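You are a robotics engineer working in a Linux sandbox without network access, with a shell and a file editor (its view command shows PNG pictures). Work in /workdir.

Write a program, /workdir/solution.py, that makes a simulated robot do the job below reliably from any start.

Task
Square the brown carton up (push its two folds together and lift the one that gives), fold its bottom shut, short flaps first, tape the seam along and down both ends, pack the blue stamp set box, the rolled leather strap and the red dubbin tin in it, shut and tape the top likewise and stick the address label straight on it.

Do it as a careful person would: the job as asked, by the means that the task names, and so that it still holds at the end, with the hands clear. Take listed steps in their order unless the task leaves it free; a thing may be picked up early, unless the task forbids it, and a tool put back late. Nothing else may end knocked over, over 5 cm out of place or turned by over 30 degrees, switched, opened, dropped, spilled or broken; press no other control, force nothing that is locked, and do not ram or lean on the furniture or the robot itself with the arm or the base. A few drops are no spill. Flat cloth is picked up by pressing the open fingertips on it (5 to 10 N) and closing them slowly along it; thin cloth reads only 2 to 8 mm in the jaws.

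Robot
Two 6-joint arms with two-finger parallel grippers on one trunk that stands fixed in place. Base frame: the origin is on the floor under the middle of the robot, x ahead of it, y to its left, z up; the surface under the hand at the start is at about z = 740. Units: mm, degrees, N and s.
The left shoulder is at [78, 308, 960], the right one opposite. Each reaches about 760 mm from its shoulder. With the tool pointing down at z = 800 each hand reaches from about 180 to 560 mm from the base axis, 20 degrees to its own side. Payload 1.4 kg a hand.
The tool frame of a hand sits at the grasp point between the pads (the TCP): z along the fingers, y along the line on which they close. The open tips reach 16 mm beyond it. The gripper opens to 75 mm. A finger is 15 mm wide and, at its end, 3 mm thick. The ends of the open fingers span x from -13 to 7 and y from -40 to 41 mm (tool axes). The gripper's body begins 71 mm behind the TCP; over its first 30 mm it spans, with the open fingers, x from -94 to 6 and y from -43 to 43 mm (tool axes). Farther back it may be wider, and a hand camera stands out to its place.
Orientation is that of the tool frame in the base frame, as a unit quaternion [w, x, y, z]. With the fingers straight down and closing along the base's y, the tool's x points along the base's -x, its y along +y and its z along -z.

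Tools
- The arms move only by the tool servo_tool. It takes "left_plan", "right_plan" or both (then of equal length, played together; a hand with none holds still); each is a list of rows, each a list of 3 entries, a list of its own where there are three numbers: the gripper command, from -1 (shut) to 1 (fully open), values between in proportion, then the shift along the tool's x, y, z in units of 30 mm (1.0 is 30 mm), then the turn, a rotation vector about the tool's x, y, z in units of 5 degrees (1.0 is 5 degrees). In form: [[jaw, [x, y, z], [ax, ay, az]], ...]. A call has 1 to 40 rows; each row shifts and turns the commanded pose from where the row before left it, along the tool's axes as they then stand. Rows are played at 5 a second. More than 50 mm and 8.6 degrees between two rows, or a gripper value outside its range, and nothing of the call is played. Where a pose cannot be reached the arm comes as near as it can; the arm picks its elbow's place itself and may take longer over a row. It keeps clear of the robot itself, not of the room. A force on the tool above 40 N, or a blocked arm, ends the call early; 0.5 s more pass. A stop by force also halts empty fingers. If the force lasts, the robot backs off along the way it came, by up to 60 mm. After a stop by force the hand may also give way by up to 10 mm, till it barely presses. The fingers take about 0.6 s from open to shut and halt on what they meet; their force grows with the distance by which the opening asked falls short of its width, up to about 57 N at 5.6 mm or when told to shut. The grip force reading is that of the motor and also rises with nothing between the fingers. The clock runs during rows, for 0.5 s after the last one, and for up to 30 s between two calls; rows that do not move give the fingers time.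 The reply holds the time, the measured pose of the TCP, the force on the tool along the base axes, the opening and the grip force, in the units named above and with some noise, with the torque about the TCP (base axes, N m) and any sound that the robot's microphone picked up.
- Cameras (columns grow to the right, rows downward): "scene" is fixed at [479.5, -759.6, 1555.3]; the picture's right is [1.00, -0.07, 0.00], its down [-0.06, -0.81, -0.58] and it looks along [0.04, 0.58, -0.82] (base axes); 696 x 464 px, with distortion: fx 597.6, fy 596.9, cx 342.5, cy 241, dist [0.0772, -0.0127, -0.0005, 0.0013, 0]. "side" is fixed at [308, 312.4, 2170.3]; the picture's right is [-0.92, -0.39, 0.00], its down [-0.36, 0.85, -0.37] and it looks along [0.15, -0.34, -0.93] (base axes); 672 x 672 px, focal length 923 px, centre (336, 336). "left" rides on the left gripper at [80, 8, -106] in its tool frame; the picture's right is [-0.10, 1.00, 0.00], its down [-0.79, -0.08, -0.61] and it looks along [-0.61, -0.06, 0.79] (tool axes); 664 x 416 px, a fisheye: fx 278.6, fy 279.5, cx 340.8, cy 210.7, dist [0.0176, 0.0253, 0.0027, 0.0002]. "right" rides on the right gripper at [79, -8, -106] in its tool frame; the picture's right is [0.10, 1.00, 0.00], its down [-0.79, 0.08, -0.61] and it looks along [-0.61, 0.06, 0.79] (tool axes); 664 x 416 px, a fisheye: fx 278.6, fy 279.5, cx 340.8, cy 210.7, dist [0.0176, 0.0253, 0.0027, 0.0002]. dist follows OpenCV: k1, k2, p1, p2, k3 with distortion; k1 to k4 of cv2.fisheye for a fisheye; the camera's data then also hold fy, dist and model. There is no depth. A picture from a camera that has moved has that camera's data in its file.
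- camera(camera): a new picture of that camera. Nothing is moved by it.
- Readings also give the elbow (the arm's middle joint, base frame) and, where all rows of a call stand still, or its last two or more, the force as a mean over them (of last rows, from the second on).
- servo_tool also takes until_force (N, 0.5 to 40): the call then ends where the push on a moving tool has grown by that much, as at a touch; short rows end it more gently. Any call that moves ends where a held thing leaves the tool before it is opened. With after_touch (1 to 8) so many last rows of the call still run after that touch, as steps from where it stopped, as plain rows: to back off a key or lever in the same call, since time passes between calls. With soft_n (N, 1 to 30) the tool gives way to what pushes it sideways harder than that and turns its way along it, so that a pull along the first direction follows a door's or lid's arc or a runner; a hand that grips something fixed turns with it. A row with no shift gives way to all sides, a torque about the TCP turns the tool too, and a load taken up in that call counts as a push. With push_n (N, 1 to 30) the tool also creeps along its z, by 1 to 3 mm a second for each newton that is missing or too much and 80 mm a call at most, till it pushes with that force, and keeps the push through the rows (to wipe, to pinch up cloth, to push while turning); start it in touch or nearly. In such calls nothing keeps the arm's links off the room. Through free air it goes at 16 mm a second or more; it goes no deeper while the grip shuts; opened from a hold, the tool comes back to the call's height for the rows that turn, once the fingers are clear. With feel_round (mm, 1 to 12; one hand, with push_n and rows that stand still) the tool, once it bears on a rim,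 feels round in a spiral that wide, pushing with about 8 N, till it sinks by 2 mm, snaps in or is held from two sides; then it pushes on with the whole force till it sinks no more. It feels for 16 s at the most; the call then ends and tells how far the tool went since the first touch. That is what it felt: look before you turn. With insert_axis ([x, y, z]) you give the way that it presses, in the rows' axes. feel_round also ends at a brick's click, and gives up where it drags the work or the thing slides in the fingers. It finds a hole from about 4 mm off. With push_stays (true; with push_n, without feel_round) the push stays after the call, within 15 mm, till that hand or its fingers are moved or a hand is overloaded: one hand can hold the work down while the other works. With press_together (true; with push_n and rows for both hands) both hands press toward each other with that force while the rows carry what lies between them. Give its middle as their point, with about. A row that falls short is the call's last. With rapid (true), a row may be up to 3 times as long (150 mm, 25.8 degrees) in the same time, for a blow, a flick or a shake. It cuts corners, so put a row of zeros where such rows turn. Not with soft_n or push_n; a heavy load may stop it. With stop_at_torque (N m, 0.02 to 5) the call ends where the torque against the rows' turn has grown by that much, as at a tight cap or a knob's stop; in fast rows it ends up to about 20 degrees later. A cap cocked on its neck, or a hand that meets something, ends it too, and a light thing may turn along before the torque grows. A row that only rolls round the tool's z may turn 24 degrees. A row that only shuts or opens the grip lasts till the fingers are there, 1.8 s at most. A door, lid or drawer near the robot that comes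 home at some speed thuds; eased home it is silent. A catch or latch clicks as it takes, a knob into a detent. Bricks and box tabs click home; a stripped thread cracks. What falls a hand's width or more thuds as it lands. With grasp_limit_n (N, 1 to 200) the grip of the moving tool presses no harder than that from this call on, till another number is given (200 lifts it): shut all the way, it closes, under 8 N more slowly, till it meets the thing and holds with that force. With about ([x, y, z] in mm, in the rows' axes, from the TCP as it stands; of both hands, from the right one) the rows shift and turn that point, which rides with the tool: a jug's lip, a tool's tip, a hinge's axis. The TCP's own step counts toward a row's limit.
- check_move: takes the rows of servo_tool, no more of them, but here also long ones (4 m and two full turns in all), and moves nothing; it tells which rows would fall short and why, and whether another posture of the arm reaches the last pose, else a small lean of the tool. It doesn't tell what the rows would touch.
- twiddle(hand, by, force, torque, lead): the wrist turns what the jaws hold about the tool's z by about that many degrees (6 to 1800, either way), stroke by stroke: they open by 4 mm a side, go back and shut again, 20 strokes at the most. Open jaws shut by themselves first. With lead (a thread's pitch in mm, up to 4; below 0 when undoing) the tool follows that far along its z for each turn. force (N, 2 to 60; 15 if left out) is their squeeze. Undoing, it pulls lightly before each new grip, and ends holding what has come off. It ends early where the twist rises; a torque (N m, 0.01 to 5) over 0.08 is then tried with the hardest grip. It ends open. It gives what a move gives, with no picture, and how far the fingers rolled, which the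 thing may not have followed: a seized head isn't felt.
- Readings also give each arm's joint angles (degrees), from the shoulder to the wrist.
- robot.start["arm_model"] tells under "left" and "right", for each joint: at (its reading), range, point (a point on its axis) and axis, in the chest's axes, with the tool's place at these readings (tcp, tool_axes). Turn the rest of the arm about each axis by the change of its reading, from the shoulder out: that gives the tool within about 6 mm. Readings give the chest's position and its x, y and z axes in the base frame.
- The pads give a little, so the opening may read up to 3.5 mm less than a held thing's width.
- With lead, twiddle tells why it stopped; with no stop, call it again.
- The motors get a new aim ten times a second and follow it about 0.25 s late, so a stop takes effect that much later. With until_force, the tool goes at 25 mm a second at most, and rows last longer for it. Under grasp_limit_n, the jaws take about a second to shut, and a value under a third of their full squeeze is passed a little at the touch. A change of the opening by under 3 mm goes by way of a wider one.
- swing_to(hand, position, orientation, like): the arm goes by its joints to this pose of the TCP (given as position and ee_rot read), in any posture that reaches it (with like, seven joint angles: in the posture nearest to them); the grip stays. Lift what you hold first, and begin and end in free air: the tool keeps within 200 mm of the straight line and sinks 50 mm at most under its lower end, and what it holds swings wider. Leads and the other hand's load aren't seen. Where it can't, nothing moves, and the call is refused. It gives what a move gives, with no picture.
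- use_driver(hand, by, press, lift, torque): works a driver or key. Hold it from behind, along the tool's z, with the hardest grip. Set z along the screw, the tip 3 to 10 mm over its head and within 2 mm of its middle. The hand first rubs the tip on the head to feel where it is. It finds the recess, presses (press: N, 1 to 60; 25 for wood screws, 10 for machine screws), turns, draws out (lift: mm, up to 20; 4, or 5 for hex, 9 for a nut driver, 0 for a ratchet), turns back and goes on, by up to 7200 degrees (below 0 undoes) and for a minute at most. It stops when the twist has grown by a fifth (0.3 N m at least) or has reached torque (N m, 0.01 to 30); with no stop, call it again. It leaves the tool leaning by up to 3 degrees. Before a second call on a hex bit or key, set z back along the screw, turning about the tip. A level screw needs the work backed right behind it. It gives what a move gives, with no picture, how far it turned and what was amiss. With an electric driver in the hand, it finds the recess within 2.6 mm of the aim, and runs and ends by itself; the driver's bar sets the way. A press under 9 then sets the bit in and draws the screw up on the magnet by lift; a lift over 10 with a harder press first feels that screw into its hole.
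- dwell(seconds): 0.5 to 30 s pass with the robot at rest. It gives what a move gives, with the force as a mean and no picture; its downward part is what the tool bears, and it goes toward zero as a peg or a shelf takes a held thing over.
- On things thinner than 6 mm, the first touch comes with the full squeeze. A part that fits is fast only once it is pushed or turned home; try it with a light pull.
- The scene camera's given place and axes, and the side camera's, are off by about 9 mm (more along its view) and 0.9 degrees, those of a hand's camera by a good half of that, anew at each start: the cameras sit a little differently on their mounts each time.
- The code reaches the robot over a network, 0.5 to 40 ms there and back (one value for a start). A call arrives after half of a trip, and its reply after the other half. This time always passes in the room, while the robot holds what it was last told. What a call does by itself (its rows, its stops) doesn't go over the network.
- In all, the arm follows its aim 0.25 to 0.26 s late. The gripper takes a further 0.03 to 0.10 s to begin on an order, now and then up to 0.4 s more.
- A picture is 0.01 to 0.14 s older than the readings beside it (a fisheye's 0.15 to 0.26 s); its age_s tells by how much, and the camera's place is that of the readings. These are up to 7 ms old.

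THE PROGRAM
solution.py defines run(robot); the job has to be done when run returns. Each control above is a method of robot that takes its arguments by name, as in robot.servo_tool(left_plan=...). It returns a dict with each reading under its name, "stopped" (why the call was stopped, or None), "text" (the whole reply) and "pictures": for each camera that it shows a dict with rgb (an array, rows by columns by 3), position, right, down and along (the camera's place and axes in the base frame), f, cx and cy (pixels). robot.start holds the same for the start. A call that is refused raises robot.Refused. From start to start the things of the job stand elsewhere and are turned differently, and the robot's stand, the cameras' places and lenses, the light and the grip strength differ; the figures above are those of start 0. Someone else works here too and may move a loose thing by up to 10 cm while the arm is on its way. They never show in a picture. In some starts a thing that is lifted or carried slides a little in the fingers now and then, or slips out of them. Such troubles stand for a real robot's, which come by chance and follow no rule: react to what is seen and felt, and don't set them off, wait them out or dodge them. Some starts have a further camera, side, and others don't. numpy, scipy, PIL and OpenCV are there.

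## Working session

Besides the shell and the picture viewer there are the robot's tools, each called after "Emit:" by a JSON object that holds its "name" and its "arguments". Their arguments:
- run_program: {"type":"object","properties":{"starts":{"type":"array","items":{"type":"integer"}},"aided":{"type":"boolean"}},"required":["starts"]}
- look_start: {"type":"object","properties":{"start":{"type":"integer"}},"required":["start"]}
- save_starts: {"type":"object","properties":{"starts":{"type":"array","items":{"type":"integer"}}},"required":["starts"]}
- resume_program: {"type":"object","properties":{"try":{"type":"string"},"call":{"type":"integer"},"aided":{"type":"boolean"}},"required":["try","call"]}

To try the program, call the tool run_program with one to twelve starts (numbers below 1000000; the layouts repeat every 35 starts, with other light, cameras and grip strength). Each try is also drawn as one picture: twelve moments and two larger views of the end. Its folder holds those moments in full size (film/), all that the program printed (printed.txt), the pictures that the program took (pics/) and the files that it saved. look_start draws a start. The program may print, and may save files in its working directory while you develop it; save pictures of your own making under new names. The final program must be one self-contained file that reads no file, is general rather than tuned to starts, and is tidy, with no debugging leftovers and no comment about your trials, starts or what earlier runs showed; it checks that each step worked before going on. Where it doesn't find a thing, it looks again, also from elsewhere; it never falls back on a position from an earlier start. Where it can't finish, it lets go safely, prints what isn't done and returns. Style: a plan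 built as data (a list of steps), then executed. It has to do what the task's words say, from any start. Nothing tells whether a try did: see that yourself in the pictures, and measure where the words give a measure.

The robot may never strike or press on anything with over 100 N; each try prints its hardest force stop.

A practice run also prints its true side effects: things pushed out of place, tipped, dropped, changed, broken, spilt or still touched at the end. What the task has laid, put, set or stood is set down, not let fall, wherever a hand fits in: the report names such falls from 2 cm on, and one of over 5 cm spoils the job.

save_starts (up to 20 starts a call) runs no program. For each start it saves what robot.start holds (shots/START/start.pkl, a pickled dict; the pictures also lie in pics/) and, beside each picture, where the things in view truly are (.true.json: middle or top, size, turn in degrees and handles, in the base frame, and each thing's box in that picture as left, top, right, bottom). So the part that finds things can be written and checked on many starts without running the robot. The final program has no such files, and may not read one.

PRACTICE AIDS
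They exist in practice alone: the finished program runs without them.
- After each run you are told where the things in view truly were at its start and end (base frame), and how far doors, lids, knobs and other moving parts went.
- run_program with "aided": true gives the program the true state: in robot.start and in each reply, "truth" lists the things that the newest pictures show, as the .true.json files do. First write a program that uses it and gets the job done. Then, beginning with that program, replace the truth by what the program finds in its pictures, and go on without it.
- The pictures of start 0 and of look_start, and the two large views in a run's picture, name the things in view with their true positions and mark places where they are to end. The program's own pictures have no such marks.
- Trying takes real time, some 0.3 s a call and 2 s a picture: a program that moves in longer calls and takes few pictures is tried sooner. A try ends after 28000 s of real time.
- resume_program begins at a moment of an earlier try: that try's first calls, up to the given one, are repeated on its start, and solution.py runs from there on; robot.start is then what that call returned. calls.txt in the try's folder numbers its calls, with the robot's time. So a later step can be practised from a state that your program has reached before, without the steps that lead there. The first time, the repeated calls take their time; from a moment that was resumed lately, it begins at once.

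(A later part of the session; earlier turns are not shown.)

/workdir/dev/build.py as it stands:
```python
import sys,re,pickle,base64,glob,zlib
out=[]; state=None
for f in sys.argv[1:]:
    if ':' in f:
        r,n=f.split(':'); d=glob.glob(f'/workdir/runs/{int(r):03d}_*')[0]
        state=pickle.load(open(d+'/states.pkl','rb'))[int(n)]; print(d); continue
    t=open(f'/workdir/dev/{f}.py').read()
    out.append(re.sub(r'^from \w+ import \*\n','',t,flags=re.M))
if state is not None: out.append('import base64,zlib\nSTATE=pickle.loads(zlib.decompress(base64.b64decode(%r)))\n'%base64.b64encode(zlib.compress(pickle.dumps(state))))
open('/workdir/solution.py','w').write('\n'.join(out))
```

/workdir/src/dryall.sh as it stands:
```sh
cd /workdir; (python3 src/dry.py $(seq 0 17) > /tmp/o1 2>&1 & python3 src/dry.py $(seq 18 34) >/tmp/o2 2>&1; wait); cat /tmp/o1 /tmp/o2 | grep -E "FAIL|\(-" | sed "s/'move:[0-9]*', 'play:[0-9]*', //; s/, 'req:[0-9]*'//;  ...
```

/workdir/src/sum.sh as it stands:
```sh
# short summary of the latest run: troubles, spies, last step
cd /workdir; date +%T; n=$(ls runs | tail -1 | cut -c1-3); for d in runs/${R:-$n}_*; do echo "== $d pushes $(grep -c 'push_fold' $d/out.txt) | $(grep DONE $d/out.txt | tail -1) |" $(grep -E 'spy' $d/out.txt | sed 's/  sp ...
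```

```bash
cd /workdir
python3 src/build.py retry=1 trace=1-19 && sh src/dryall.sh
```

```text
2 ok 676 s cpu 17 1:ease(-2, r, opening_paths)
10 ok 742 s cpu 27 1:room(-1, l, 1218)
21 FAIL 8 Failed(there is no place to hand the stamp set box over) [pack:1818, hand_over:1790]
23 ok 694 s cpu 18 1:room(-1, l, 1210) 8:ease(-4, r, stow)
34
```

Emit:
{"name": "run_program", "arguments": {"starts": [21,10,11,12], "aided": true}}

```text
start 21: the program ran to its end; ended at 920 s after 652 calls; force stops 0; side effects: none; picture: runs/087_start21/film.png
truly, at the start (base frame, mm): brown carton middle [530.0, -219.0, 742.0], turned -101.0 degrees; blue stamp set box middle [521.0, 53.0, 762.0], turned -93.0 degrees; brown carton inside top [486.0, -210.0, 828.0], turned -101.0 degrees; rolled leather strap middle [436.0, 101.0, 760.0], turned -93.0 degrees; red dubbin tin middle [431.0, 15.0, 764.0], turned -93.0 degrees; address label middle [665.0, 54.0, 815.0], turned -65.0 degrees; brown carton front bottom flap middle [438.0, -201.0, 742.0], turned to 0.0 degrees (shut 90.0, open 0.0); brown carton left bottom flap middle [448.0, -167.0, 749.0], turned to 0.0 degrees (shut 90.0, open 0.0); brown carton back bottom flap middle [406.0, -368.0, 752.0], turned to 0.0 degrees (shut 90.0, open 0.0); brown carton right bottom flap middle [403.0, -403.0, 745.0], turned to -0.0 degrees (shut 90.0, open 0.0); brown carton left wall middle [537.0, -184.0, 749.0], turned to 2.0 degrees (shut 90.0, open 0.0); brown carton back wall middle [498.0, -386.0, 752.0], turned to 178.0 degrees (shut 90.0, open 0.0); brown carton right wall middle [491.0, -420.0, 745.0], turned to 2.0 degrees (shut 90.0, open 0.0); brown carton left top flap middle [625.0, -201.0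, 749.0], turned to 0.0 degrees (shut 90.0, open 0.0); brown carton front top flap middle [622.0, -236.0, 742.0], turned to 0.0 degrees (shut 90.0, open 0.0); brown carton back top flap middle [590.0, -403.0, 752.0], turned to 0.0 degrees (shut 90.0, open 0.0)
truly, at the end (base frame, mm): brown carton middle [535.0, -176.0, 792.0], turned -65.0 degrees; address label middle [492.0, -193.0, 845.0], turned -155.0 degrees; brown carton back top flap middle [417.0, -233.0, 843.0], turned to 89.8 degrees (shut 90.0, open 0.0); brown carton back wall middle [378.0, -252.0, 792.0], turned to 90.6 degrees (shut 90.0, open 0.0); brown carton right top flap middle [490.0, -285.0, 839.0], turned to 90.0 degrees (shut 90.0, open 0.0); brown carton right wall middle [508.0, -324.0, 792.0], turned to 89.4 degrees (shut 90.0, open 0.0); brown carton front top flap middle [495.0, -194.0, 843.0], turned to 90.3 degrees (shut 90.0, open 0.0); brown carton left top flap middle [423.0, -143.0, 839.0], turned to 90.0 degrees (shut 90.0, open 0.0); red tape gun middle [553.0, -596.0, 769.0], turned -14.0 degrees; brown carton front bottom flap middle [495.0, -194.0, 742.0], turned to 90.0 degrees (shut 90.0, open 0.0); brown carton left wall middle [404.0, -104.0, 792.0], turned to 89.4 degrees (shut 90.0, open 0.0)
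truly, parts that move: brown carton front bottom flap turns from 90 (shut) to 0 (open) degrees: 0 at the start, 0 to 90.3 on the way, 90 at the end; brown carton left bottom flap turns from 90 (shut) to 0 (open) degrees: 0 at the start, 0 to 92.9 on the way, 89.7 at the end; brown carton back bottom flap turns from 90 (shut) to 0 (open) degrees: 0 at the start, 0 to 90.3 on the way, 90 at the end; brown carton right bottom flap turns from 90 (shut) to 0 (open) degrees: -0 at the start, -0 to 100.9 on the way, 89.7 at the end; brown carton left wall turns from 90 (shut) to 0 (open) degrees: 2 at the start, 2 to 135 on the way, 89.4 at the end; brown carton back wall turns from 90 (shut) to 0 (open) degrees: 178 at the start, 45 to 178 on the way, 90.6 at the end; brown carton right wall turns from 90 (shut) to 0 (open) degrees: 2 at the start, 2 to 135 on the way, 89.4 at the end; brown carton left top flap turns from 90 (shut) to 0 (open) degrees: 0 at the start, 0 to 95.4 on the way, 90 at the end

start 10: the program ran to its end; ended at 1025 s after 720 calls; force stops 0; side effects: none; picture: runs/087_start10/film.png
truly, at the start (base frame, mm): brown carton middle [481.0, -21.0, 742.0], turned -108.0 degrees; blue stamp set box middle [479.0, 225.0, 762.0], turned -90.0 degrees; brown carton inside top [438.0, -8.0, 828.0], turned -108.0 degrees; rolled leather strap middle [391.0, 268.0, 760.0], turned -90.0 degrees; red dubbin tin middle [391.0, 182.0, 764.0], turned -90.0 degrees; address label middle [605.0, 215.0, 815.0], turned -83.0 degrees; brown carton back bottom flap middle [340.0, -155.0, 752.0], turned to 0.0 degrees (shut 90.0, open 0.0); brown carton front bottom flap middle [391.0, 7.0, 742.0], turned to 0.0 degrees (shut 90.0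, open 0.0); brown carton left bottom flap middle [405.0, 40.0, 749.0], turned to 0.0 degrees (shut 90.0, open 0.0); brown carton back wall middle [429.0, -183.0, 752.0], turned to 178.0 degrees (shut 90.0, open 0.0); prize tray middle [433.0, 225.0, 746.0], turned -90.0 degrees; brown carton left wall middle [491.0, 13.0, 749.0], turned to 2.0 degrees (shut 90.0, open 0.0); brown carton back top flap middle [519.0, -211.0, 752.0], turned to 0.0 degrees (shut 90.0, open 0.0); brown carton front top flap middle [570.0, -49.0, 742.0], turned to 0.0 degrees (shut 90.0, open 0.0); brown carton left top flap middle [577.0, -15.0, 749.0], turned to 0.0 degrees (shut 90.0, open 0.0); label feeder middle [630.0, 218.0, 777.0], turned -83.0 degrees
truly, at the end (base frame, mm): brown carton middle [502.0, -133.0, 792.0], turned -63.0 degrees; address label middle [460.0, -147.0, 845.0], turned -154.0 degrees; brown carton right top flap middle [460.0, -244.0, 839.0], turned to 90.0 degrees (shut 90.0, open 0.0); brown carton back top flap middle [386.0, -193.0, 843.0], turned to 89.8 degrees (shut 90.0, open 0.0); brown carton back wall middle [348.0, -213.0, 792.0], turned to 90.7 degrees (shut 90.0, open 0.0); red tape gun middle [489.0, -404.0, 769.0], turned -7.0 degrees; brown carton right wall middle [479.0, -282.0, 792.0], turned to 89.3 degrees (shut 90.0, open 0.0); prize tray middle [433.0, 225.0, 746.0], turned -90.0 degrees; brown carton front top flap middle [463.0, -153.0, 843.0], turned to 90.3 degrees (shut 90.0, open 0.0); brown carton left top flap middle [390.0, -103.0, 839.0], turned to 90.0 degrees (shut 90.0, open 0.0); brown carton left wall middle [370.0, -64.0, 792.0], turned to 89.3 degrees (shut 90.0, open 0.0); label feeder middle [630.0, 218.0,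 777.0], turned -83.0 degrees
truly, parts that move: brown carton back bottom flap turns from 90 (shut) to 0 (open) degrees: 0 at the start, 0 to 90.3 on the way, 90 at the end; brown carton front bottom flap turns from 90 (shut) to 0 (open) degrees: 0 at the start, 0 to 90.3 on the way, 90 at the end; brown carton left bottom flap turns from 90 (shut) to 0 (open) degrees: 0 at the start, 0 to 94.9 on the way, 89.7 at the end; brown carton back wall turns from 90 (shut) to 0 (open) degrees: 178 at the start, 45 to 178 on the way, 90.7 at the end; brown carton left wall turns from 90 (shut) to 0 (open) degrees: 2 at the start, 2 to 135 on the way, 89.3 at the end; brown carton back top flap turns from 90 (shut) to 0 (open) degrees: 0 at the start, -2 to 90.3 on the way, 89.8 at the end; brown carton front top flap turns from 90 (shut) to 0 (open) degrees: 0 at the start, -1.1 to 90.3 on the way, 90.3 at the end; brown carton left top flap turns from 90 (shut) to 0 (open) degrees: 0 at the start, 0 to 93.8 on the way, 90 at the end

start 11: the program ran to its end; ended at 934 s after 664 calls; force stops 0; side effects: none; picture: runs/087_start11/film.png
truly, at the start (base frame, mm): brown carton middle [438.0, -179.0, 742.0], turned -97.0 degrees; blue stamp set box middle [427.0, 68.0, 762.0], turned -92.0 degrees; brown carton inside top [393.0, -174.0, 828.0], turned -97.0 degrees; rolled leather strap middle [340.0, 113.0, 760.0], turned -92.0 degrees; red dubbin tin middle [338.0, 28.0, 764.0], turned -92.0 degrees; address label middle [552.0, 37.0, 815.0], turned -78.0 degrees; brown carton front bottom flap middle [345.0, -169.0, 742.0], turned to 0.0 degrees (shut 90.0, open 0.0); prize tray middle [381.0, 69.0, 746.0], turned -92.0 degrees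; brown carton left bottom flap middle [352.0, -134.0, 749.0], turned to 0.0 degrees (shut 90.0, open 0.0); brown carton back bottom flap middle [325.0, -338.0, 752.0], turned to 0.0 degrees (shut 90.0, open 0.0); brown carton left wall middle [442.0, -145.0, 749.0], turned to 2.0 degrees (shut 90.0, open 0.0); brown carton back wall middle [418.0, -348.0, 752.0], turned to 178.0 degrees (shut 90.0, open 0.0); brown carton right bottom flap middle [325.0, -373.0, 745.0], turned to -0.0 degrees (shut 90.0, open 0.0); brown carton right wall middle [414.0, -383.0, 745.0], turned to 2.0 degrees (shut 90.0, open 0.0); brown carton front top flap middle [531.0, -190.0, 742.0], turned to 0.0 degrees (shut 90.0, open 0.0); brown carton left top flap middle [531.0, -155.0, 749.0], turned to 0.0 degrees (shut 90.0, open 0.0)
truly, at the end (base frame, mm): brown carton middle [529.0, -176.0, 792.0], turned -64.0 degrees; address label middle [489.0, -197.0, 845.0], turned -155.0 degrees; brown carton back top flap middle [412.0, -234.0, 843.0], turned to 89.9 degrees (shut 90.0, open 0.0); brown carton back wall middle [373.0, -252.0, 792.0], turned to 90.5 degrees (shut 90.0, open 0.0); brown carton right top flap middle [485.0, -285.0, 839.0], turned to 90.0 degrees (shut 90.0, open 0.0); brown carton right wall middle [504.0, -324.0, 792.0], turned to 89.5 degrees (shut 90.0, open 0.0); red tape gun middle [439.0, -615.0, 769.0], turned -20.0 degrees; brown carton front top flap middle [491.0, -195.0, 843.0], turned to 90.3 degrees (shut 90.0, open 0.0); brown carton left top flap middle [418.0, -143.0, 839.0], turned to 90.0 degrees (shut 90.0, open 0.0); brown carton left wall middle [399.0, -104.0, 792.0], turned to 89.5 degrees (shut 90.0, open 0.0); prize tray middle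 [381.0, 69.0, 746.0], turned -92.0 degrees
truly, parts that move: brown carton front bottom flap turns from 90 (shut) to 0 (open) degrees: 0 at the start, 0 to 90.3 on the way, 90 at the end; brown carton left bottom flap turns from 90 (shut) to 0 (open) degrees: 0 at the start, 0 to 91.8 on the way, 89.7 at the end; brown carton back bottom flap turns from 90 (shut) to 0 (open) degrees: 0 at the start, 0 to 90.3 on the way, 90 at the end; brown carton left wall turns from 90 (shut) to 0 (open) degrees: 2 at the start, 2 to 135 on the way, 89.5 at the end; brown carton back wall turns from 90 (shut) to 0 (open) degrees: 178 at the start, 45 to 178 on the way, 90.5 at the end; brown carton right bottom flap turns from 90 (shut) to 0 (open) degrees: -0 at the start, -0 to 102.1 on the way, 89.7 at the end; brown carton right wall turns from 90 (shut) to 0 (open) degrees: 2 at the start, 2 to 135 on the way, 89.5 at the end; brown carton front top flap turns from 90 (shut) to 0 (open) degrees: 0 at the start, -1.1 to 90.3 on the way, 90.3 at the end

start 12: the program ran to its end; ended at 580 s after 390 calls; force stops 1, the hardest at 41 N; side effects: none; picture: runs/087_start12/film.png
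truly, at the start (base frame, mm): brown carton middle [434.0, -118.0, 742.0], turned -106.0 degrees; blue stamp set box middle [415.0, 169.0, 762.0], turned -93.0 degrees; brown carton inside top [391.0, -106.0, 828.0], turned -106.0 degrees; rolled leather strap middle [330.0, 217.0, 760.0], turned -93.0 degrees; red dubbin tin middle [325.0, 131.0, 764.0], turned -93.0 degrees; address label middle [559.0, 151.0, 815.0], turned -128.0 degrees; brown carton left bottom flap middle [357.0, -60.0, 749.0], turned to 0.0 degrees (shut 90.0, open 0.0); brown carton front bottom flap middle [344.0, -92.0, 742.0], turned to 0.0 degrees (shut 90.0, open 0.0); brown carton back bottom flap middle [298.0, -256.0, 752.0], turned to 0.0 degrees (shut 90.0, open 0.0); brown carton left wall middle [444.0, -84.0, 749.0], turned to 2.0 degrees (shut 90.0, open 0.0); brown carton back wall middle [389.0, -281.0, 752.0], turned to 178.0 degrees (shut 90.0, open 0.0); brown carton left top flap middle [530.0, -108.0, 749.0], turned to 0.0 degrees (shut 90.0, open 0.0); brown carton front top flap middle [525.0, -143.0, 742.0], turned to 0.0 degrees (shut 90.0, open 0.0); prize tray middle [370.0, 172.0, 746.0], turned -93.0 degrees; brown carton back top flap middle [479.0, -306.0, 752.0], turned to 0.0 degrees (shut 90.0, open 0.0); label feeder middle [580.0, 135.0, 777.0], turned -128.0 degrees
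truly, at the end (base frame, mm): brown carton middle [420.0, -271.0, 876.0], turned -58.0 degrees; blue stamp set box middle [415.0, 169.0, 762.0], turned -93.0 degrees; brown carton inside top [494.0, -225.0, 921.0], turned -58.0 degrees; rolled leather strap middle [330.0, 217.0, 760.0], turned -93.0 degrees; red dubbin tin middle [325.0, 131.0, 764.0], turned -93.0 degrees; address label middle [559.0, 151.0, 815.0], turned -128.0 degrees; prize tray middle [370.0, 172.0, 746.0], turned -93.0 degrees; label feeder middle [580.0, 135.0, 777.0], turned -128.0 degrees
truly, parts that move: brown carton left bottom flap turns from 90 (shut) to 0 (open) degrees: 0 at the start, 0 to 94.3 on the way, 89.9 at the end; brown carton front bottom flap turns from 90 (shut) to 0 (open) degrees: 0 at the start, -0.7 to 90.3 on the way, 90.1 at the end; brown carton back bottom flap turns from 90 (shut) to 0 (open) degrees: 0 at the start, 0 to 90.3 on the way, 90.1 at the end; brown carton left wall turns from 90 (shut) to 0 (open) degrees: 2 at the start, 2 to 135 on the way, 87.7 at the end; brown carton back wall turns from 90 (shut) to 0 (open) degrees: 178 at the start, 45 to 178 on the way, 92.3 at the end; brown carton left top flap turns from 90 (shut) to 0 (open) degrees: 0 at the start, 0 to 0 on the way, 0 at the end; brown carton front top flap turns from 90 (shut) to 0 (open) degrees: 0 at the start, -0.5 to 3.7 on the way, 0.1 at the end; brown carton back top flap turns from 90 (shut) to 0 (open) degrees: 0 at the start, -0.4 to 4.3 on the way, 1.5 at the end
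```

```bash
cd /workdir && sh src/sum.sh
```

```text
06:21:16
== runs/087_start10 pushes 2 | DONE 19 take the hands clear call 720 t=1025 | rips 12 0; tape 1,1,1,0,1,1 1,1,1,0,1,1; p 174; p 75; p 85; rips 12 0; tape 1,1,1,1,1,1 1,1,1,1,1,1; label 0.97 -6,0,1,0,0,0;
163:Could not pack the stamp set box: the stamp set box is not in the hand.
166:  see 363 stamp set box 375,1,-7 ev 33,27 11,27 13,26 NO
256:    528 STOP stopped in row 1 (left hand): the held thing left the tool; the commanded pose is now the measured one
== runs/087_start11 pushes 2 | DONE 19 take the hands clear call 664 t=934 | rips 12 0; tape 1,0,0,0,1,1 1,0,0,0,1,1; p 151; p 70; p 86; rips 12 0; tape 1,1,1,0,0,1 1,1,1,0,0,1; label 0.97 -1,-2,1,0,0,0;
160:Could not pack the stamp set box: the stamp set box is not in the hand.
163:  see 359 stamp set box 323,-73,140 ev 0,31 0,32 0,73 NO
== runs/087_start12 pushes 4 | DONE 4 fold the bottom shut call 228 t=316 | rips 12 0; tape 1,1,0,1,1,1 0,1,0,1,1,1;
18:    69 STOP stopped in row 10 (left hand): the force on the tool passed its limit at 41 N (the readings are from after the stop); the commanded pos
20:Could not square the carton up: the move was stopped: stopped in row 10 (left hand): the force on the tool passed its limit at 41 N (the readings a
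23:  see 82 carton 437,-198,-6,82,-6,1,4,0 ev 36 NO | 440,-112,742 y-92 t0 lw=8
140:Could not tape the bottom: the tape does not cover the seam and both ends.
153:Could not tape the bottom: the right hand cannot reach.
155:Could not free the right hand: the right hand cannot reach.
157:Could not free the right hand: the right hand cannot reach.
159:Could not free the right hand: the right hand cannot reach.
== runs/087_start21 pushes 2 | DONE 19 take the hands clear call 652 t=920 | rips 12 0; tape 1,1,1,1,1,1 1,1,1,1,1,1; p 149; p 78; p 89; rips 11 0; tape 1,1,1,1,1,1 1,1,1,1,1,1; label 0.96 -7,-2,1,0,0,0;
```

```bash
cd /workdir && sed -n '9,45p;88,175p' runs/087_start12/out.txt | cut -c1-175
```

```text
  see 56 flat carton 439,-122,-16 ev 59,62 
    59 push_fold l e-3,3,-2,0,1,1 F-2,1,1 w4/0 r e-5,3,0,1,1,0 F-2,1,2 w17/0
    61 push_fold l e3,-1,0,-1,-1,1 F-3,1,1 w4/0 r e0,1,0,0,0,1 F-1,1,2 w17/0
    63 go l e0,1,0,1,0,-1 F-1,6,7 w4/0 r e-2,-8,0,-2,1,-1 F-9,-11,19 w18/3
    64 go l e0,2,1,1,0,0 F3,16,9 w2/0 r e-2,-1,-2,-1,1,-1 F-8,-21,7 w16/0
    65 go l e0,4,0,2,0,0 F-1,20,14 w2/0 r e0,-3,-1,-1,1,0 F-5,-21,0 w16/0
    66 go l e1,3,0,1,0,0 F-2,6,13 w3/0 r e2,-2,1,0,0,0 F-2,-7,0 w16/0
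    67 go l e1,4,0,1,0,0 F1,7,9 w2/0 r e6,-1,4,-1,-2,0 F-3,-10,6 w17/0
    68 go l e0,5,0,0,1,0 F4,14,16 w4/0 r e8,-19,3,-5,-2,-1 F0,-12,0 w16/0
    69 STOP stopped in row 10 (left hand): the force on the tool passed its limit at 41 N (the readings are from after the stop); the commanded pose is now the measured one
    69 go l e0,0,0,0,0,0 F2,0,0 w4/0 r e0,0,0,0,0,0 F3,-2,0 w17/0
Could not square the carton up: the move was stopped: stopped in row 10 (left hand): the force on the tool passed its limit at 41 N (the readings are from after the stop); the
    71 withdraw r e-4,3,-4,2,1,-1 F0,-1,0 w17/0
    74 withdraw l e4,-3,5,-1,-2,-1 F0,0,-2 w4/0
  see 82 carton 437,-198,-6,82,-6,1,4,0 ev 36 NO | 440,-112,742 y-92 t0 lw=8
  see 82 carton 443,-196,-2,82,-1,2,-2,4 ev 61  | 440,-112,742 y-92 t0 lw=8
  see 89 carton 443,-202,-2,82,1,0,-2,4 ev 66  | 440,-112,742 y-92 t0 lw=8
    92 push_fold l e2,1,1,1,-1,-1 F0,0,1 w0/36 r e-14,12,-6,2,2,-1 F0,0,1 w0/36
    94 push_fold l e2,0,1,0,-1,-1 F-1,1,1 w0/36 r e5,2,-2,0,-1,0 F-1,0,1 w0/36
    96 go l e1,2,0,0,0,1 F-5,9,10 w0/35 r e-3,3,-4,1,1,0 F1,-7,0 w0/37
    97 go l e1,2,-1,1,0,2 F-8,24,19 w0/35 r e-4,2,0,-1,1,0 F0,-24,3 w0/36
    98 go l e1,3,-1,1,0,2 F-6,24,18 w0/36 r e-4,2,2,-1,1,0 F-1,-24,4 w0/37
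    99 go l e2,3,0,0,0,2 F-7,13,17 w0/36 r e-3,3,4,0,0,0 F-2,-10,2 w0/36
    100 go l e3,3,-2,0,0,2 F-8,13,16 w0/36 r e-2,4,2,1,0,0 F0,-7,4 w0/37
    101 go l e2,3,-1,0,0,2 F-1,7,8 w0/36 r e-1,7,2,2,0,0 F0,-4,4 w0/37
    102 go l e0,0,-2,0,-1,0 F0,0,-2 w0/36 r e-1,15,-6,5,1,0 F0,-2,1 w0/37
    103 lean_over r e-3,15,-10,5,1,-1 F0,-2,1 w0/37
    104 lean_over l e8,2,4,0,-3,0 F1,0,-1 w0/36
    105 lean_over r e-5,13,0,4,2,-1 F-2,-4,6 w0/37
    107 lean_over r e-5,8,-3,3,1,-1 F2,1,0 w0/36
    108 lean_over r e-5,5,-3,2,1,0 F-1,1,-1 w0/37
  see 115 carton 438,-166,3,-1,1,1,-2,0 ev 68  | 432,-164,742 y-86 t0
DONE 1 square the carton up call 116 t=180
  see 121 tape gun 523,-480,-28 ev 71,78 
  see 126 tape gun 522,-480,-28 ev 73,77 
    128 take_gun r e-8,13,-9,3,1,0 F0,1,0 w60/0
    131 take_gun r e-1,-1,1,0,0,0 F-2,1,2 w22/50
    225 press l e-13,3,-8,1,1,-1 F-2,2,5 w74/0
    226 press l e-3,0,1,-1,-1,0 F0,2,13 w74/0
    227 fold_shut r e-3,4,1,2,1,-2 F0,0,-1 w0/38 l e-2,-1,1,0,-1,0 F-1,1,14 w74/0
DONE 4 fold the bottom shut call 228 t=316
  see 233 carton 482,-244,34,2,93,90,92,92 ev 73  | 404,-289,876 y-55 t90 ftf=3 lw=87
  see 238 tape gun 401,-560,44 ev 95,98 
    240 take_gun r e-7,16,-8,3,0,-1 F-4,0,12 w60/0
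    243 take_gun r e-2,-2,-4,0,1,0 F0,-1,-1 w22/50
    244 take_gun r eR-4,5,-4 F1,-1,-6 w22/50
  held 247 [-9.2  0.8  0.3  0.  -1.5  0. ]
    248 press r eR0,11,-6 F4,-2,-4 w22/50
    249 settle r eR5,-4,7 F-2,0,-4 w22/50
    250 settle r eR0,1,1 F-4,2,-4 w22/50
    251 settle r eR-2,2,-2 F-4,3,-5 w22/50
    252 press r eR-3,4,-7 F6,-7,-3 w22/50
    253 press r eR-4,4,-7 F4,-4,-7 w22/50
    254 press r eR-3,5,-8 F2,-4,-7 w22/50
    255 press r eR-3,6,-4 F2,-2,-4 w22/50
    256 press r eR-3,0,-7 F0,0,-4 w22/50
    257 settle r eR-1,0,0 F1,0,-5 w22/50
    258 press r eR0,1,0 F3,-1,-3 w22/50
    259 settle r eR2,-3,-1 F0,0,-5 w22/50
    260 press r eR0,-1,0 F2,-3,4 w22/50
    261 press r eR-2,1,-1 F3,-1,6 w22/50
    262 press r eR-3,1,-1 F1,-2,5 w22/50
    263 press r eR-3,4,-2 F2,-1,5 w22/50
    264 tape_seam l e-2,1,3,1,-2,0 F-2,3,0 w0/34
    265 tape_seam l e-4,0,2,0,0,0 F-2,5,19 w0/34
    266 press r eR-6,2,-3 F2,0,4 w22/50
    267 press r eR-9,1,-3 F-1,-2,4 w22/50
    268 press r eR-21,15,-25 F0,0,-4 w22/50
    269 press r eR-5,12,-7 F1,-1,-3 w22/50
    270 press r eR3,8,6 F0,0,-2 w22/50
    271 press r eR3,7,7 F1,0,-2 w22/50
    272 settle r eR-1,2,0 F0,0,-4 w22/50
    273 settle r eR-1,-1,0 F-1,-1,-5 w22/50
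    274 press r eR-1,-6,4 F-4,4,-5 w22/50
    275 press r eR-3,-3,3 F-5,6,-3 w22/49
    276 press r eR-4,-2,5 F-1,4,-2 w22/50
    277 heard snap
    277 press r eR0,3,5 F0,3,-7 w22/50
    278 press r eR12,5,14 F-2,2,-4 w22/50
    279 press r eR7,6,13 F0,0,-6 w22/50
    280 press r eR7,4,12 F-1,-1,-6 w22/50
    281 tape_seam l e-4,0,3,0,-1,0 F0,0,-1 w0/34
    283 settle r eR-1,-1,-5 F-1,0,-4 w22/50
    284 lay_gun r eR1,3,-3 F-1,0,-2 w22/50
    285 lay_gun r e1,4,-3,1,-1,-1 F0,0,1 w50/0
    286 lay_gun r e-3,8,-8,2,-1,0 F1,0,-1 w50/0
  spy rips 12 0
  see 293 carton 489,-242,37,1,89,86,93,96 ev 67  | 413,-290,876 y-52 t90 lw=87
  spy tape 1,1,0,1,1,1 0,1,0,1,1,1
Could not tape the bottom: the tape does not cover the seam and both ends.
    295 withdraw r e-6,3,-8,2,1,0 F-2,2,0 w75/0
    298 withdraw l e-5,0,3,0,-2,0 F-1,1,-1 w75/0
  see 306 carton 489,-243,37,2,58,91,47,86 ev 50  | 413,-290,876 y-52 t90 lw=87
    309 hold_flap l e-1,3,-1,0,0,0 F0,-1,1 w75/0
    310 hold_flap l e5,-1,4,-1,-2,1 F-1,1,16 w75/0
  see 315 carton 489,-242,37,1,89,90,91,89 ev 76  | 413,-290,876 y-52 t90 lw=87
  see 320 tape gun 406,-563,40 ev 89,98 
    322 take_gun r e15,14,19,4,-9,0 F-6,-1,31 w60/0
    325 take_gun r e-13,-9,-14,-3,5,-2 F7,-2,13 w22/50
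    326 take_gun r eR-34,29,-25 F1,-1,-5 w22/50
  held 329 [-132.9  -35.8   -9.2   -0.    93.1   -0. ]
    329 press r eR-5,-3,-7 F5,-3,-4 w22/50
Could not tape the bottom: the right hand cannot reach.
    331 withdraw r eR-2,1,-4 F3,-2,-2 w22/50
Could not free the right hand: the right hand cannot reach.
    333 withdraw r eR-3,3,-1 F-2,3,-5 w22/50
Could not free the right hand: the right hand cannot reach.
    335 withdraw r eR-4,4,-11 F0,0,-6 w22/50
Could not free the right hand: the right hand cannot reach.
    337 withdraw l e-6,-2,1,0,-2,0 F0,0,-1 w75/0
  see 343 tape gun 386,-579,34 ev 3,-24 2,-24 8,-28 0,-45 NO
  see 343 tape gun 447,-706,97 ev 5,23 4,45 6,30 17,13 NO
  see 343 tape gun 290,-761,92 ev 27,35 53,11 6,30 11,31 NO
  see 348 tape gun 425,-561,42 ev 2,-10 2,-9 7,-11 6,-46 NO
  see 348 tape gun 413,-684,99 ev 12,18 32,37 26,11 16,18 NO
  see 348 tape gun 416,-701,99 ev 5,53 35,44 17,51 9,68 
    350 settle r eR3,-4,6 F-2,1,0 w75/0
    351 settle r eR2,-3,4 F-1,1,-1 w75/0
    352 drag_gun r eR0,-4,6 F-2,1,0 w75/0
    353 settle r eR3,-4,5 F-2,1,1 w75/0
    354 drag_gun r eR4,-3,3 F-2,1,1 w0/19
    355 drag_gun r eR2,1,10 F0,-1,-2 w0/19
    356 drag_gun r eR0,3,9 F1,0,0 w75/0
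    357 drag_gun r eR2,-2,11 F2,1,0 w75/0
  see 361 tape gun 425,-610,98 ev 9,-35 10,-35 5,-35 4,-74 NO
```

```bash
cd /workdir && cat src/g_job.py
```

```text
from f_job import *
# ------------------------------------------------------------------------------------------ folding and taping


def on_flap(box, side, fold, depth, along, hand, force):
    """The pose and the push of a hand whose fingertip bears on an upper flap, or is 12 mm off it without force."""
    flap = turn(Z, 90 * side) @ shift((WIDE, LONG)[side % 2], along, HINGES[side]) @ turn(Y, -fold)
    return box @ pose(apply(flap, (3 if force else 15, 0, depth))) @ hand, (-force * (box @ flap)[:3, 0], origin(inv(hand)))


def press(job, touches, **options):
    job.rig.move({arm: T for arm, (T, _) in touches.items()}, {arm: push for arm, (_, push) in touches.items()}, **options)


def fold_shut(job, place):
    """Folds the short flaps, then the long ones, and leaves the left hand holding them down.

    The left jaws straddle the far flap: one finger keeps the left flap down while both bend the far flap over it.
    """
    rig, left, right = job.rig, job.left, job.right
    put_carton(job, job.shapes['carton'], place)
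    box = slant = None

    def fork(fold, force, across=21, opening=75):
        return on_flap(box, LEFT, fold, 47, -across, aim(-90, 71) @ shift(-5, opening / 2 + 2, -15), force)

    def tip(fold, force, yaw, pitch):
        return on_flap(box, RIGHT, fold, 54, 30, aim(yaw + 0.17 * fold, pitch + 0.11 * fold, 6) @ BY_TIP, force)

    def shorts(fold, force):
        return {left: fork(fold, force), right: tip(fold, force, *slant)}

    def near(fold, force):
        return on_flap(box, NEAR, fold, 64, -28, aim(18, 62 - 0.3 * fold, 38) @ BY_TIP, force)

    def astride(fold, force):
        return on_flap(box, FAR, fold, 50, 76, aim(-90, 74 - 0.2 * fold) @ shift(-3, -39, -15), force)

    def folded(*folds):
        job.note('carton', np.r_[job.places['carton'][:3], 0, folds])

    def come():
        nonlocal box, slant
        box, slants = job.frame('carton'), vec(*every((28, 22, 16, 10), (48, 54, 60, 66)))
        ways = np.stack([tip(fold, force, *slants.T)[0] for fold, force in ((-18, 0), (0, 0), (30, 1), (60, 1), (94, 1))], 1)
        context = dict(ignore=['carton'], also=rig.room['carton'][4:7:2], opening=0, other=NOTHING)
        slant = slants[rig.choose(right, ways, norm(slants - slants[0]) / 3, **context)]
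        for (arm, (T, _)), opening in zip(shorts(-18, 0).items(), (75, 0)):
            rig.travel(arm, T, opening)
    job.approach('carton', rig.arms, come)
    press(job, shorts(0, 0), settle=1)
    for fold, force in ((0, 0.2), (18, 4.5), (37, 5.5), (56, 5.5), (75, 5.5), (94, 4.5)):
        press(job, shorts(fold, force), step=6, settle=fold > 0)
    require(max(left.above, right.above) < 8, 'the short flaps are not down')
    press(job, {left: fork(94, 3.5, WIDE - 7, 10)}, openings={left: 10}, rows=9)
    hinge = box @ shift(WIDE, 0, HINGES[FAR])
    rig.move({left: hinge @ turn(Y, -np.linspace(12, 48, 4)) @ inv(hinge) @ left.goal})
    folded(42, 90, 0, 90)
    rig.move({right: shift(z=22) @ right.goal}, {right: NO_FORCE})
    rig.travel(right, pose(-20 * box[:3, 0]) @ near(0, 0)[0])
    for fold, force in ((0, 0.2), (18, 4.5), (37, 6), (56, 6.5), (74, 7), (90, 12)):
        press(job, {right: near(fold, force), left: (left.goal, (-force * cos(fold) * box[:3, 0] - 3.5 * Z, left.push[1]))}, step=6)
    require(right.above < 9, 'the near flap is not down')
    rig.move({left: shift(z=16) @ left.goal}, {left: NO_FORCE}, openings={left: 36})
    rig.move({left: left.goal @ shift(z=-110)}, step=20)
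    folded(20, 90, 90, 90)
    job.search('carton', [study(v) for v in rig.look(left, right)], job.places['carton'], (28, 22, 14, 0, 25, 0, 0, 0), least=0.28)
    box, rest = job.frame('carton'), job.places['carton'][4 + FAR]
    rig.travel(left, astride(rest, 0)[0] @ shift(z=-70), 75)
    for fold, force in ((rest, 0), (rest + 18, 5), (62, 8), (77, 8), (90, 12)):
        press(job, {left: astride(fold, force)}, step=7)
    rig.move({right: shift(z=30) @ right.goal}, {right: NO_FORCE, left: -13 * Z})
    folded(90, 90, 90, 90)
    require(left.above < 9, 'the long flaps are not down')


# The roller's way: place along the seam, height over the top, the gun's lean, and its push along and up.
TAPE_START = [(-165, -55, -15, 0, 0), (-146, -55, -15, 0, 0)]
TAPE_FIRST_END = [(-136, -55, -15, 6, 0), (-136, -36, -15, 6, 0), (-136, -12, -15, 6, 0), (-137, 3, -14, 1.5, 0)]
TAPE_FIRST_HALF = [(-110, 12, -4, 0.5, -5), (-90, 12, 0, 0.5, -8), (-50, 12, 4, 0.5, -8), (-10, 12, 8, 0.5, -8)]
TAPE_SECOND_HALF = [(50, 12, 22, 0, -9), (112, 12, 37, 0, -9), (126, 11, 41, 0, -10), (135, 6, 44, 0, -3)]
TAPE_CORNER = [(136, -17, 48, -6, 0), (136, -36, 48, -6, 0)]
TAPE_LAST_END = [(136, -55, 48, -6, 0)]
TAPE_CUT = [(138, -55, 30, -4, 0), (142, -55, 15, -3, 0), (175, -45, 10, 0, 0), (180, 50, 10, 0, 0)]


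def roller(job, grasp, along, height, lean, forward, upward):
    """The right hand's pose and push at a stop on the roller's way. Pressing with the gun leant over, the wrist gives sideways."""
    box = job.frame('carton')
    gun = box @ shift(-upward * lean / 50, along, TOP + height) @ turn(X, -lean) @ turn(Y, -90) @ turn(Z, 180) @ pose(-ROLLER)
    return gun @ grasp, (box[:3, :3] @ (0, forward, upward), apply(inv(grasp), ROLLER))


def seam_in_reach(job, slack):
    way = [roller(job, TAPING_GRASPS[0], *stop)[0] for stop in TAPE_START + TAPE_FIRST_HALF + TAPE_LAST_END + TAPE_CUT]
    return job.right.chain.slack(job.right.joints(np.array(way))).min() > slack


def hold_flaps(job):
    """Presses the creased long flaps down again, with a finger of the left hand on each."""
    rig, left = job.rig, job.left
    job.note('carton', np.r_[job.places['carton'][:4], 52, 88, 52, 88])
    job.find_carton()
    if not seam_in_reach(job, 10):
        shove_carton(job, 50)
        job.find_carton()
    hold = job.frame('carton') @ shift(0, 76, TOP + 1) @ aim(-90, 56) @ BY_TIP
    rig.travel(left, shift(z=75) @ hold, 75, settle=1)
    rig.move({left: shift(z=40) @ hold})
    rig.move({left: hold}, {left: -13 * Z}, step=5)
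    job.note('carton', np.r_[job.places['carton'][:4], [90] * 4])
    require(left.above < 9, 'the long flaps are not down')


def tape_seam(job):
    rig, left, right = job.rig, job.left, job.right

    def roll(way, **options):
        """Tells what is heard on the way: tape rips off the roll, and snaps where a strip ends."""
        rig.heard = ''
        for stop in way:
            press(job, {right: roller(job, job.grasp[right], *stop)}, step=6, **options)
            require(right.astray @ seam > -28, 'the tape gun is caught')
        return rig.heard

    def climb_edge():
        """The roller must be over the top before it is pressed down."""
        for height in (19, 25, 31):
            roll([(-136, height, -10, 0, 0)], settle=2)
            roll([(-112, height, -5, 0, 0)], settle=1)
            if norm(right.astray) < 7:
                return
        raise Failed('the roller is caught on the edge')

    def feel_wall(stop, outward):
        """Presses the roller on an end wall, and notes the carton where that is felt."""
        heard = roll([stop])
        job.places['carton'][:2] += np.clip(right.astray @ outward, -16, 0) * outward[:2]
        return heard

    def round_corner():
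        """The roller must pass outside the ledge where the end wall meets the flaps, and stay under it."""
        heard = ''
        for along in (143, 153, 163):
            heard += roll([(along, 2, 46, 0, 0)]) + roll([(along, -17, 48, 0, 0)], settle=2)
            if right.above < 6:
                heard += feel_wall(TAPE_CORNER[0], seam)
                if right.above < 11:
                    return heard + roll(TAPE_CORNER[1:])
        raise Failed('the roller is caught on the edge')
    bring_gun(job, GUN_STAND)
    if not left.push[0].any():
        hold_flaps(job)
    job.watch(right, origin(job.frame('carton')), 330, 45)
    job.find('carton', [right])
    require(seam_in_reach(job, 5), 'the carton has slid out of reach')
    seam = job.frame('carton')[:3, 1]
    take_gun(job, TAPING_GRASPS)
    rig.travel(right, roller(job, job.grasp[right], *TAPE_START[0])[0], step=30)
    check_gun(job)
    press(job, {right: roller(job, job.grasp[right], *TAPE_START[1])}, settle=3)
    feel_wall(TAPE_FIRST_END[0], -seam)
    roll(TAPE_FIRST_END[1:])
    climb_edge()
    heard = roll(TAPE_FIRST_HALF)
    require('rip' in heard, 'the tape has not taken')
    holds = job.frame('carton') @ shift(66, 78, TOP + 3) @ aim(np.arange(-112, -91, 5), 61, -42) @ BY_TIP
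    hold = holds[np.argmax(np.minimum(left.chain.slack(left.joints(shift(z=30) @ holds)), 5))]
    rig.move({left: [shift(z=30) @ left.goal, shift(z=30) @ hold]}, {left: NO_FORCE}, openings={left: 0})
    rig.move({left: hold}, {left: -14 * Z}, step=6)
    heard += roll(TAPE_SECOND_HALF) + round_corner()
    require('snap' in roll(TAPE_LAST_END + TAPE_CUT), 'the tape is not cut')
    rig.move({left: shift(z=40) @ hold}, {left: NO_FORCE})
    lay_gun(job, GUN_STAND)
    require(heard.count('rip') > 8 and 'snap' not in heard, 'the tape is not in one piece')
    require(not bare_spots(job).any(), 'the tape does not cover the seam and both ends')


def bare_spots(job):
    """For spots along the seam and down both ends: whether they are seen without glare, and no more orange than the card beside them."""
    box, spots = job.frame('carton'), vec(0, [-LONG - 2, -105, -35, 35, 105, LONG + 2], TOP - np.array([30, 0, 0, 0, 0, 30]))
    for arm, side in zip(job.rig.arms, (1, -1)):
        job.watch(arm, apply(box, (0, side * LONG, TOP - 20)), 270, 45, side * box[:3, 1])
    views = [study(v) for v in job.rig.look(*job.rig.arms)]
    job.find('carton', job.rig.arms, views)
    box, seen, taped = job.frame('carton'), False, False
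    points = np.stack([apply(box, spots + across * X) for across in (-55, -10, 10, 55)])
    for view in views:
        facing = (unit(apply(inv(box), origin(view.T)) - spots) * [-Y, Z, Z, Z, Z, Y]).sum(-1) > 0.25
        plain = facing & (np.multiply(*view.sample(view.open * (view.rgb[..., 0] < 235), points)) > 0.9).all(0)
        tint = view.sample(view.tint, points)[0]
        seen, taped = seen | plain, taped | plain & (tint[1:3].mean(0) > 1.18 * tint[::3].mean(0))
    return seen & ~taped


# ----------------------------------------------------------------------------------------------------- packing

# For each of the goods: the hand's pitches, and its berth across and along the carton.
BERTHS = {'stamp set box': ((0, -8, 8), 36, (0, -14, 14)), 'leather strap': ((16, 22), -34, (-44, -40, -36, -32)),
          'dubbin tin': ((-12, -18), -34, (44, 40, 36, 32))}
CARTON_FLOOR = TABLE + 8


def footing(job, places):
    """The frames at the feet of things that stand at these places, on the tray or on the table."""
    x, y, yaw = np.moveaxis(places, -1, 0)
    on_tray = (np.abs(apply(inv(job.frame('tray')), vec(x, y, 0))) < 85).all(-1)
    return spot(x, y, TABLE + 4 * on_tray, yaw)


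def grasps_on(shape, pitches):
    return shift(z=shape.bounds[1][2] - 9) @ aim(*every(np.arange(90, 450, shape.turns), pitches))


def body_of(name):
    """Balls that cover one of the goods."""
    if name == 'stamp set box':
        return vec(*every((-10, 10), (-40, 0, 40), 18, 18))
    return np.array([(0, 0, 19, 30.0)])


def down_to(poses):
    return shift(z=np.array([85, 40, 0])) @ poses[..., None, :, :]


def pick(job, arm, name, pitches):
    rig = job.rig

    def come():
        paths = down_to(footing(job, job.places[name]) @ grasps_on(job.shapes[name], pitches))
        ignore = [name, 'tray', 'table']
        opening = 70 if rig.rate(arm, paths, opening=70, ignore=ignore).max() > 2 else 60
        path = paths[rig.choose(arm, paths, np.arange(len(paths)) % len(pitches) * 4, opening=opening, ignore=ignore)]
        rig.travel(arm, path[0], opening)
        return path
    path = job.approach(name, [arm], come)
    rig.move({arm: path[1]}, step=20, settle=1)
    rig.move({arm: path[2]}, settle=1)
    rig.jaws({arm: 0}, force=20)
    require(abs(arm.width - 2 * job.shapes[name].bounds[1][0]) < 8, f'the {name} is not in the hand')
    job.hold(arm, name, inv(footing(job, job.places[name])) @ path[2], body_of(name))
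    rig.move({arm: path[0]}, step=15)


def set_down(job, arm, path, aside=0 * Z):
    """Brings what a hand holds down a path, lets go of it there and goes back up. It steps aside if it lands on something."""
    rig = job.rig
    rig.travel(arm, path[0], step=30, settle=1)
    try:
        rig.move({arm: path[1:-1]}, step=15, settle=1)
        for steps in range(4):
            rig.feel_down(arm, pose(steps * aside) @ path[-1], 7.5)
            if arm.goal[2, 3] < path[-1, 2, 3] + 10 or steps == 3:
                break
            rig.move({arm: pose(np.array([8 * Z, 8 * Z + aside])) @ arm.goal}, settle=1)
        require(arm.width > 20, f'the {job.holding[arm]} has slipped out')
        job.let_go(arm)
        rig.jaws({arm: arm.width + 11})
    finally:
        rig.move({arm: path[(path[:, 2, 3] > arm.here[2, 3] + 10)[1:].sum()::-1]}, step=18)


def ease_of_fetching(job, name, feet):
    paths = down_to(feet[:, None] @ grasps_on(job.shapes[name], BERTHS[name][0]))[:, :, ::2]
    return job.rig.rate(job.right, paths, opening=70, ignore=[name, 'tray', 'table'], other=NOTHING).max(-1)


def free_places(job, name):
    """Where a thing could stand, on the tray or on the table beside it, and how easily the right hand takes it from there."""
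    rig, tray = job.rig, job.frame('tray')
    x, y, yaw = every(np.arange(-76, 30, 12), np.arange(-300, 50, 10), np.arange(0, job.shapes[name].turns, 15))
    feet = footing(job, np.c_[apply(tray, vec(x, y, 0))[:, :2], yaw + yaw_of(tray)])
    balls = carry(feet, body_of(name))
    on_tray = (np.abs(apply(inv(tray), balls[..., :3])[..., :2]) + balls[..., 3:] < (82, 77)).all((1, 2))
    beside = (off_blocks(balls * [1, 1, 0, 1] + [0, 0, TABLE + 6, 0], rig.room['tray']) > 6) & (balls[..., 0] > tray[0, 3] - 92)
    others = [b for thing, group in rig.room.items() if thing not in (name, 'tray', 'table') for b in group]
    feet = feet[(on_tray | beside.all(1)) & (off_blocks(balls, others).min(1) > 8) & (np.abs(origin(feet)[:, 1]) < 110)]
    return feet, ease_of_fetching(job, name, feet)


def hand_over(job, name):
    """The left hand stands a thing where the right one can take it."""
    rig, left = job.rig, job.left
    feet, ease = free_places(job, name)
    require((ease > 2).any(), f'there is no place to hand the {name} over')
    feet, ease = feet[ease > 2], ease[ease > 2]
    job.rest(job.right)
    context = dict(opening=64, ignore=[name, 'tray', 'table'])
    onward = {pitch: rig.rate(left, down_to(feet[::len(feet) // 40 + 1, None] @ grasps_on(job.shapes[name], pitch)), **context).max()
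              for pitch in (0, 15, -15, 30)}
    pick(job, left, name, [pitch for pitch in onward if onward[pitch] > max(onward.values()) - 8])
    turns = turn(Z, np.arange(0, 360, max(job.shapes[name].turns, 30)))
    paths = down_to(feet[:, None] @ turns @ job.grasp[left]).reshape(-1, 3, 4, 4)
    path = paths[rig.choose(left, paths, -np.repeat(ease, len(turns)), **context)]
    set_down(job, left, path)


def is_packed(job, name):
    """Looks down into the carton for the thing's colour."""
    box = job.frame('carton')
    job.watch(job.right, apply(box, (0, 0, -15)), 320, 4)
    view = study(job.rig.look(job.right, fixed=False)[0])
    points = apply(box, patch(np.arange(-80, 81, 5), np.arange(-115, 116, 5), -15))
    shows = np.multiply(*view.sample(view.colours[SHAPES[name].marks[0][0]], points[None]))[0] > 0
    return (shows & ~job.behind_carton(points, origin(view.T))).sum() > 20


def pack(job, name):
    if name in job.rig.room or not is_packed(job, name):
        job.find_again(name)
        if ease_of_fetching(job, name, footing(job, job.places[name][None]))[0] < 4:
            hand_over(job, name)
        stow(job, name)
        del job.rig.room[name]
        require(is_packed(job, name), f'the {name} is not in the carton')


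def stow(job, name):
    rig, right = job.rig, job.right
    pitches, across, alongs = BERTHS[name]
    job.rest(job.left)
    pick(job, right, name, pitches)
    rise, share = np.array([(195, 0.92), (145, 0.85), (95, 0.7), (45, 0.5), (0, 0)]).T
    twists = (-6, 0) if name == 'stamp set box' else (0, 7, 14)
    twist, along, drift, tilt = (a[:, None] for a in every(twists, alongs, (-5, 0, 5, 10), (12, 19, 26, 5)))
    upright = pose(R=job.grasp[right][:3, :3])
    upright = turn(Z, -heading(upright[:3, 1])) @ upright
    floor = spot(*job.places['carton'][:2], CARTON_FLOOR + job.grasp[right][2, 3] + 1, job.places['carton'][2])
    tilt = 0.28 * across * (1 - share) + tilt * share ** 2
    paths = floor @ shift(across + (drift - across) * share, along, rise) @ turn(Y, -tilt) @ turn(Z, twist) @ upright
    context = dict(opening=60, graze=6, ignore=['table', 'carton'], also=rig.room['carton'][:8])
    set_down(job, right, paths[rig.choose(right, paths, np.abs(along[:, 0] - alongs[0]) * 1.5, **context)], 9 * floor[:3, :3] @ unit(vec(across, 2 * alongs[0], 0)))


# --------------------------------------------------------------------------------------------------- the label

LABEL_FIELD = spot(43, 0, TOP, -90)  # on the far flap, along the seam
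FREE_LENGTH = 95  # of the label beyond the fingertips


def laying_paths(job, pinches):
    """Ways of the left hand that lay the label down on the top, far end first, for each pinch."""
    rise = np.array([55, 42, 32, 22, 12, 4])
    arc = job.frame('carton') @ LABEL_FIELD @ shift(57 - FREE_LENGTH * cos(rise), 0, FREE_LENGTH * sin(rise))
    return arc @ aim(0, np.array([[62], [68], [56]])) @ pinches[..., None, None, :, :]


def dabbing_ways(job):
    """The right fingertip in the middle of the label and then all over it, for each slant of the hand."""
    points = job.frame('carton') @ LABEL_FIELD @ pose(np.r_[[(25, 0, 0)], patch((40, 0, -40), (-23, 0, 23), 0)])
    return points @ (aim(*every(np.arange(60, 200, 15), (25, 40), (-60, -30, 0, 30, 60))) @ BY_TIP)[:, None]


def peel_label(job):
    """Pinches the end that overhangs the feeder, and lifts it over the rest so that the label peels."""
    rig, left = job.rig, job.left
    skew, pitch, roll = (a[:, None] for a in every((0, 15, -15, 30, -30), (60, 70, 50), (90, -90)))
    pinches = turn(Z, roll) @ turn(Y, skew) @ BY_TIP
    onward = rig.rate(left, laying_paths(job, pinches[:, 0]), opening=0, touching=20, other=NOTHING).max(-1)
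    back, peeled, steeper = np.array([(55, 0, 0), (27, 0, 0), (0, 0, 0), (0, 25, 8), (0, 60, 10), (0, 135, 5)]).T
    job.approach('label', [left], lambda: job.watch(left, origin(job.frame('label')) + 815 * Z, 200, 25))
    paths = job.frame('label') @ shift(-39 - back + 0.4 * peeled, 0, 815 + 0.8 * peeled) @ aim(0, pitch - steeper) @ pinches
    best = rig.choose(left, paths, np.arange(len(paths)) - 3 * np.minimum(onward, 12), opening=40, ignore=['label'])
    rig.travel(left, paths[best, 0], 40)
    for T in paths[best, 1:3]:
        rig.move({left: T}, settle=2)
    rig.jaws({left: 0})
    rig.move({left: paths[best, 3:]}, step=5)
    view = study(rig.look(left, fixed=False)[0])
    feeder = apply(job.frame('label'), patch((0, 25, 50), (-25, 0, 25), 815))
    require(np.multiply(*view.sample(view.colours['white'], feeder[None])).mean() < 0.1, 'the label is still on the feeder')
    job.grasp[left] = pinches[best, 0]
    left.held = carry(inv(job.grasp[left]), vec(*every(5, (-22, 22), (20, 50, 80), 18)))


def lay_label(job):
    """Lays the label on the top, and pins it while the left hand lets go."""
    rig, left, right = job.rig, job.left, job.right

    def come():
        paths = laying_paths(job, job.grasp[left])
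        path = paths[rig.choose(left, paths, np.arange(3) * 5, opening=0, touching=20, other=NOTHING)]
        job.watch(right, apply(job.frame('carton'), -80 * Y), 330, 45, -job.frame('carton')[:3, 1])
        rig.travel(left, path[0], step=30, settle=2)
        return path
    if left.held.size:
        rig.move({left: job.approach('carton', [right], come)[1:]}, step=5)
        left.held = NOTHING
        pins = dabbing_ways(job)[:, :1]
        pin = pins[rig.choose(right, pins, opening=0, touching=4), 0]
        rig.travel(right, shift(z=35) @ pin, 0)
        rig.move({right: pin}, {right: -6 * Z}, step=8)
        rig.move({left: shift(z=5) @ left.goal}, openings={left: 10}, rows=3)
        rig.move({left: left.goal @ shift(z=-60)}, step=6)
        rig.move({right: shift(z=30) @ pin}, {right: NO_FORCE})


def press_label(job):
    rig, right = job.rig, job.right
    job.rest(job.left)
    ways = dabbing_ways(job)[:, 1:]
    dabs = ways[rig.choose(right, ways, norm(right.joints(ways[:, 0]) - right.q) / 10, opening=0, touching=4)]
    rig.travel(right, shift(z=20) @ dabs[0], 0)
    for T in dabs:
        rig.move({right: shift(z=14) @ np.array([right.goal, T])}, {right: NO_FORCE}, rows=2)
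        rig.move({right: T}, {right: -9 * Z}, step=5)
    rig.move({right: shift(z=50) @ right.goal}, {right: NO_FORCE})


def check_label(job):
    field = job.frame('carton') @ LABEL_FIELD
    job.watch(job.right, origin(field), 280, 30)
    views = [study(v) for v in job.rig.look(job.right)]
    job.find('carton', [job.right], views)
    field = job.frame('carton') @ LABEL_FIELD
    sureness, place = job.match(STUCK_LABEL, views, np.r_[origin(field)[:2], yaw_of(field)], np.array([40, 40, 25]), 400)
    require(sureness > 0.42, 'the label is not on the top')
    require(abs(place[2] - yaw_of(field)) < 8, 'the label is crooked')
```

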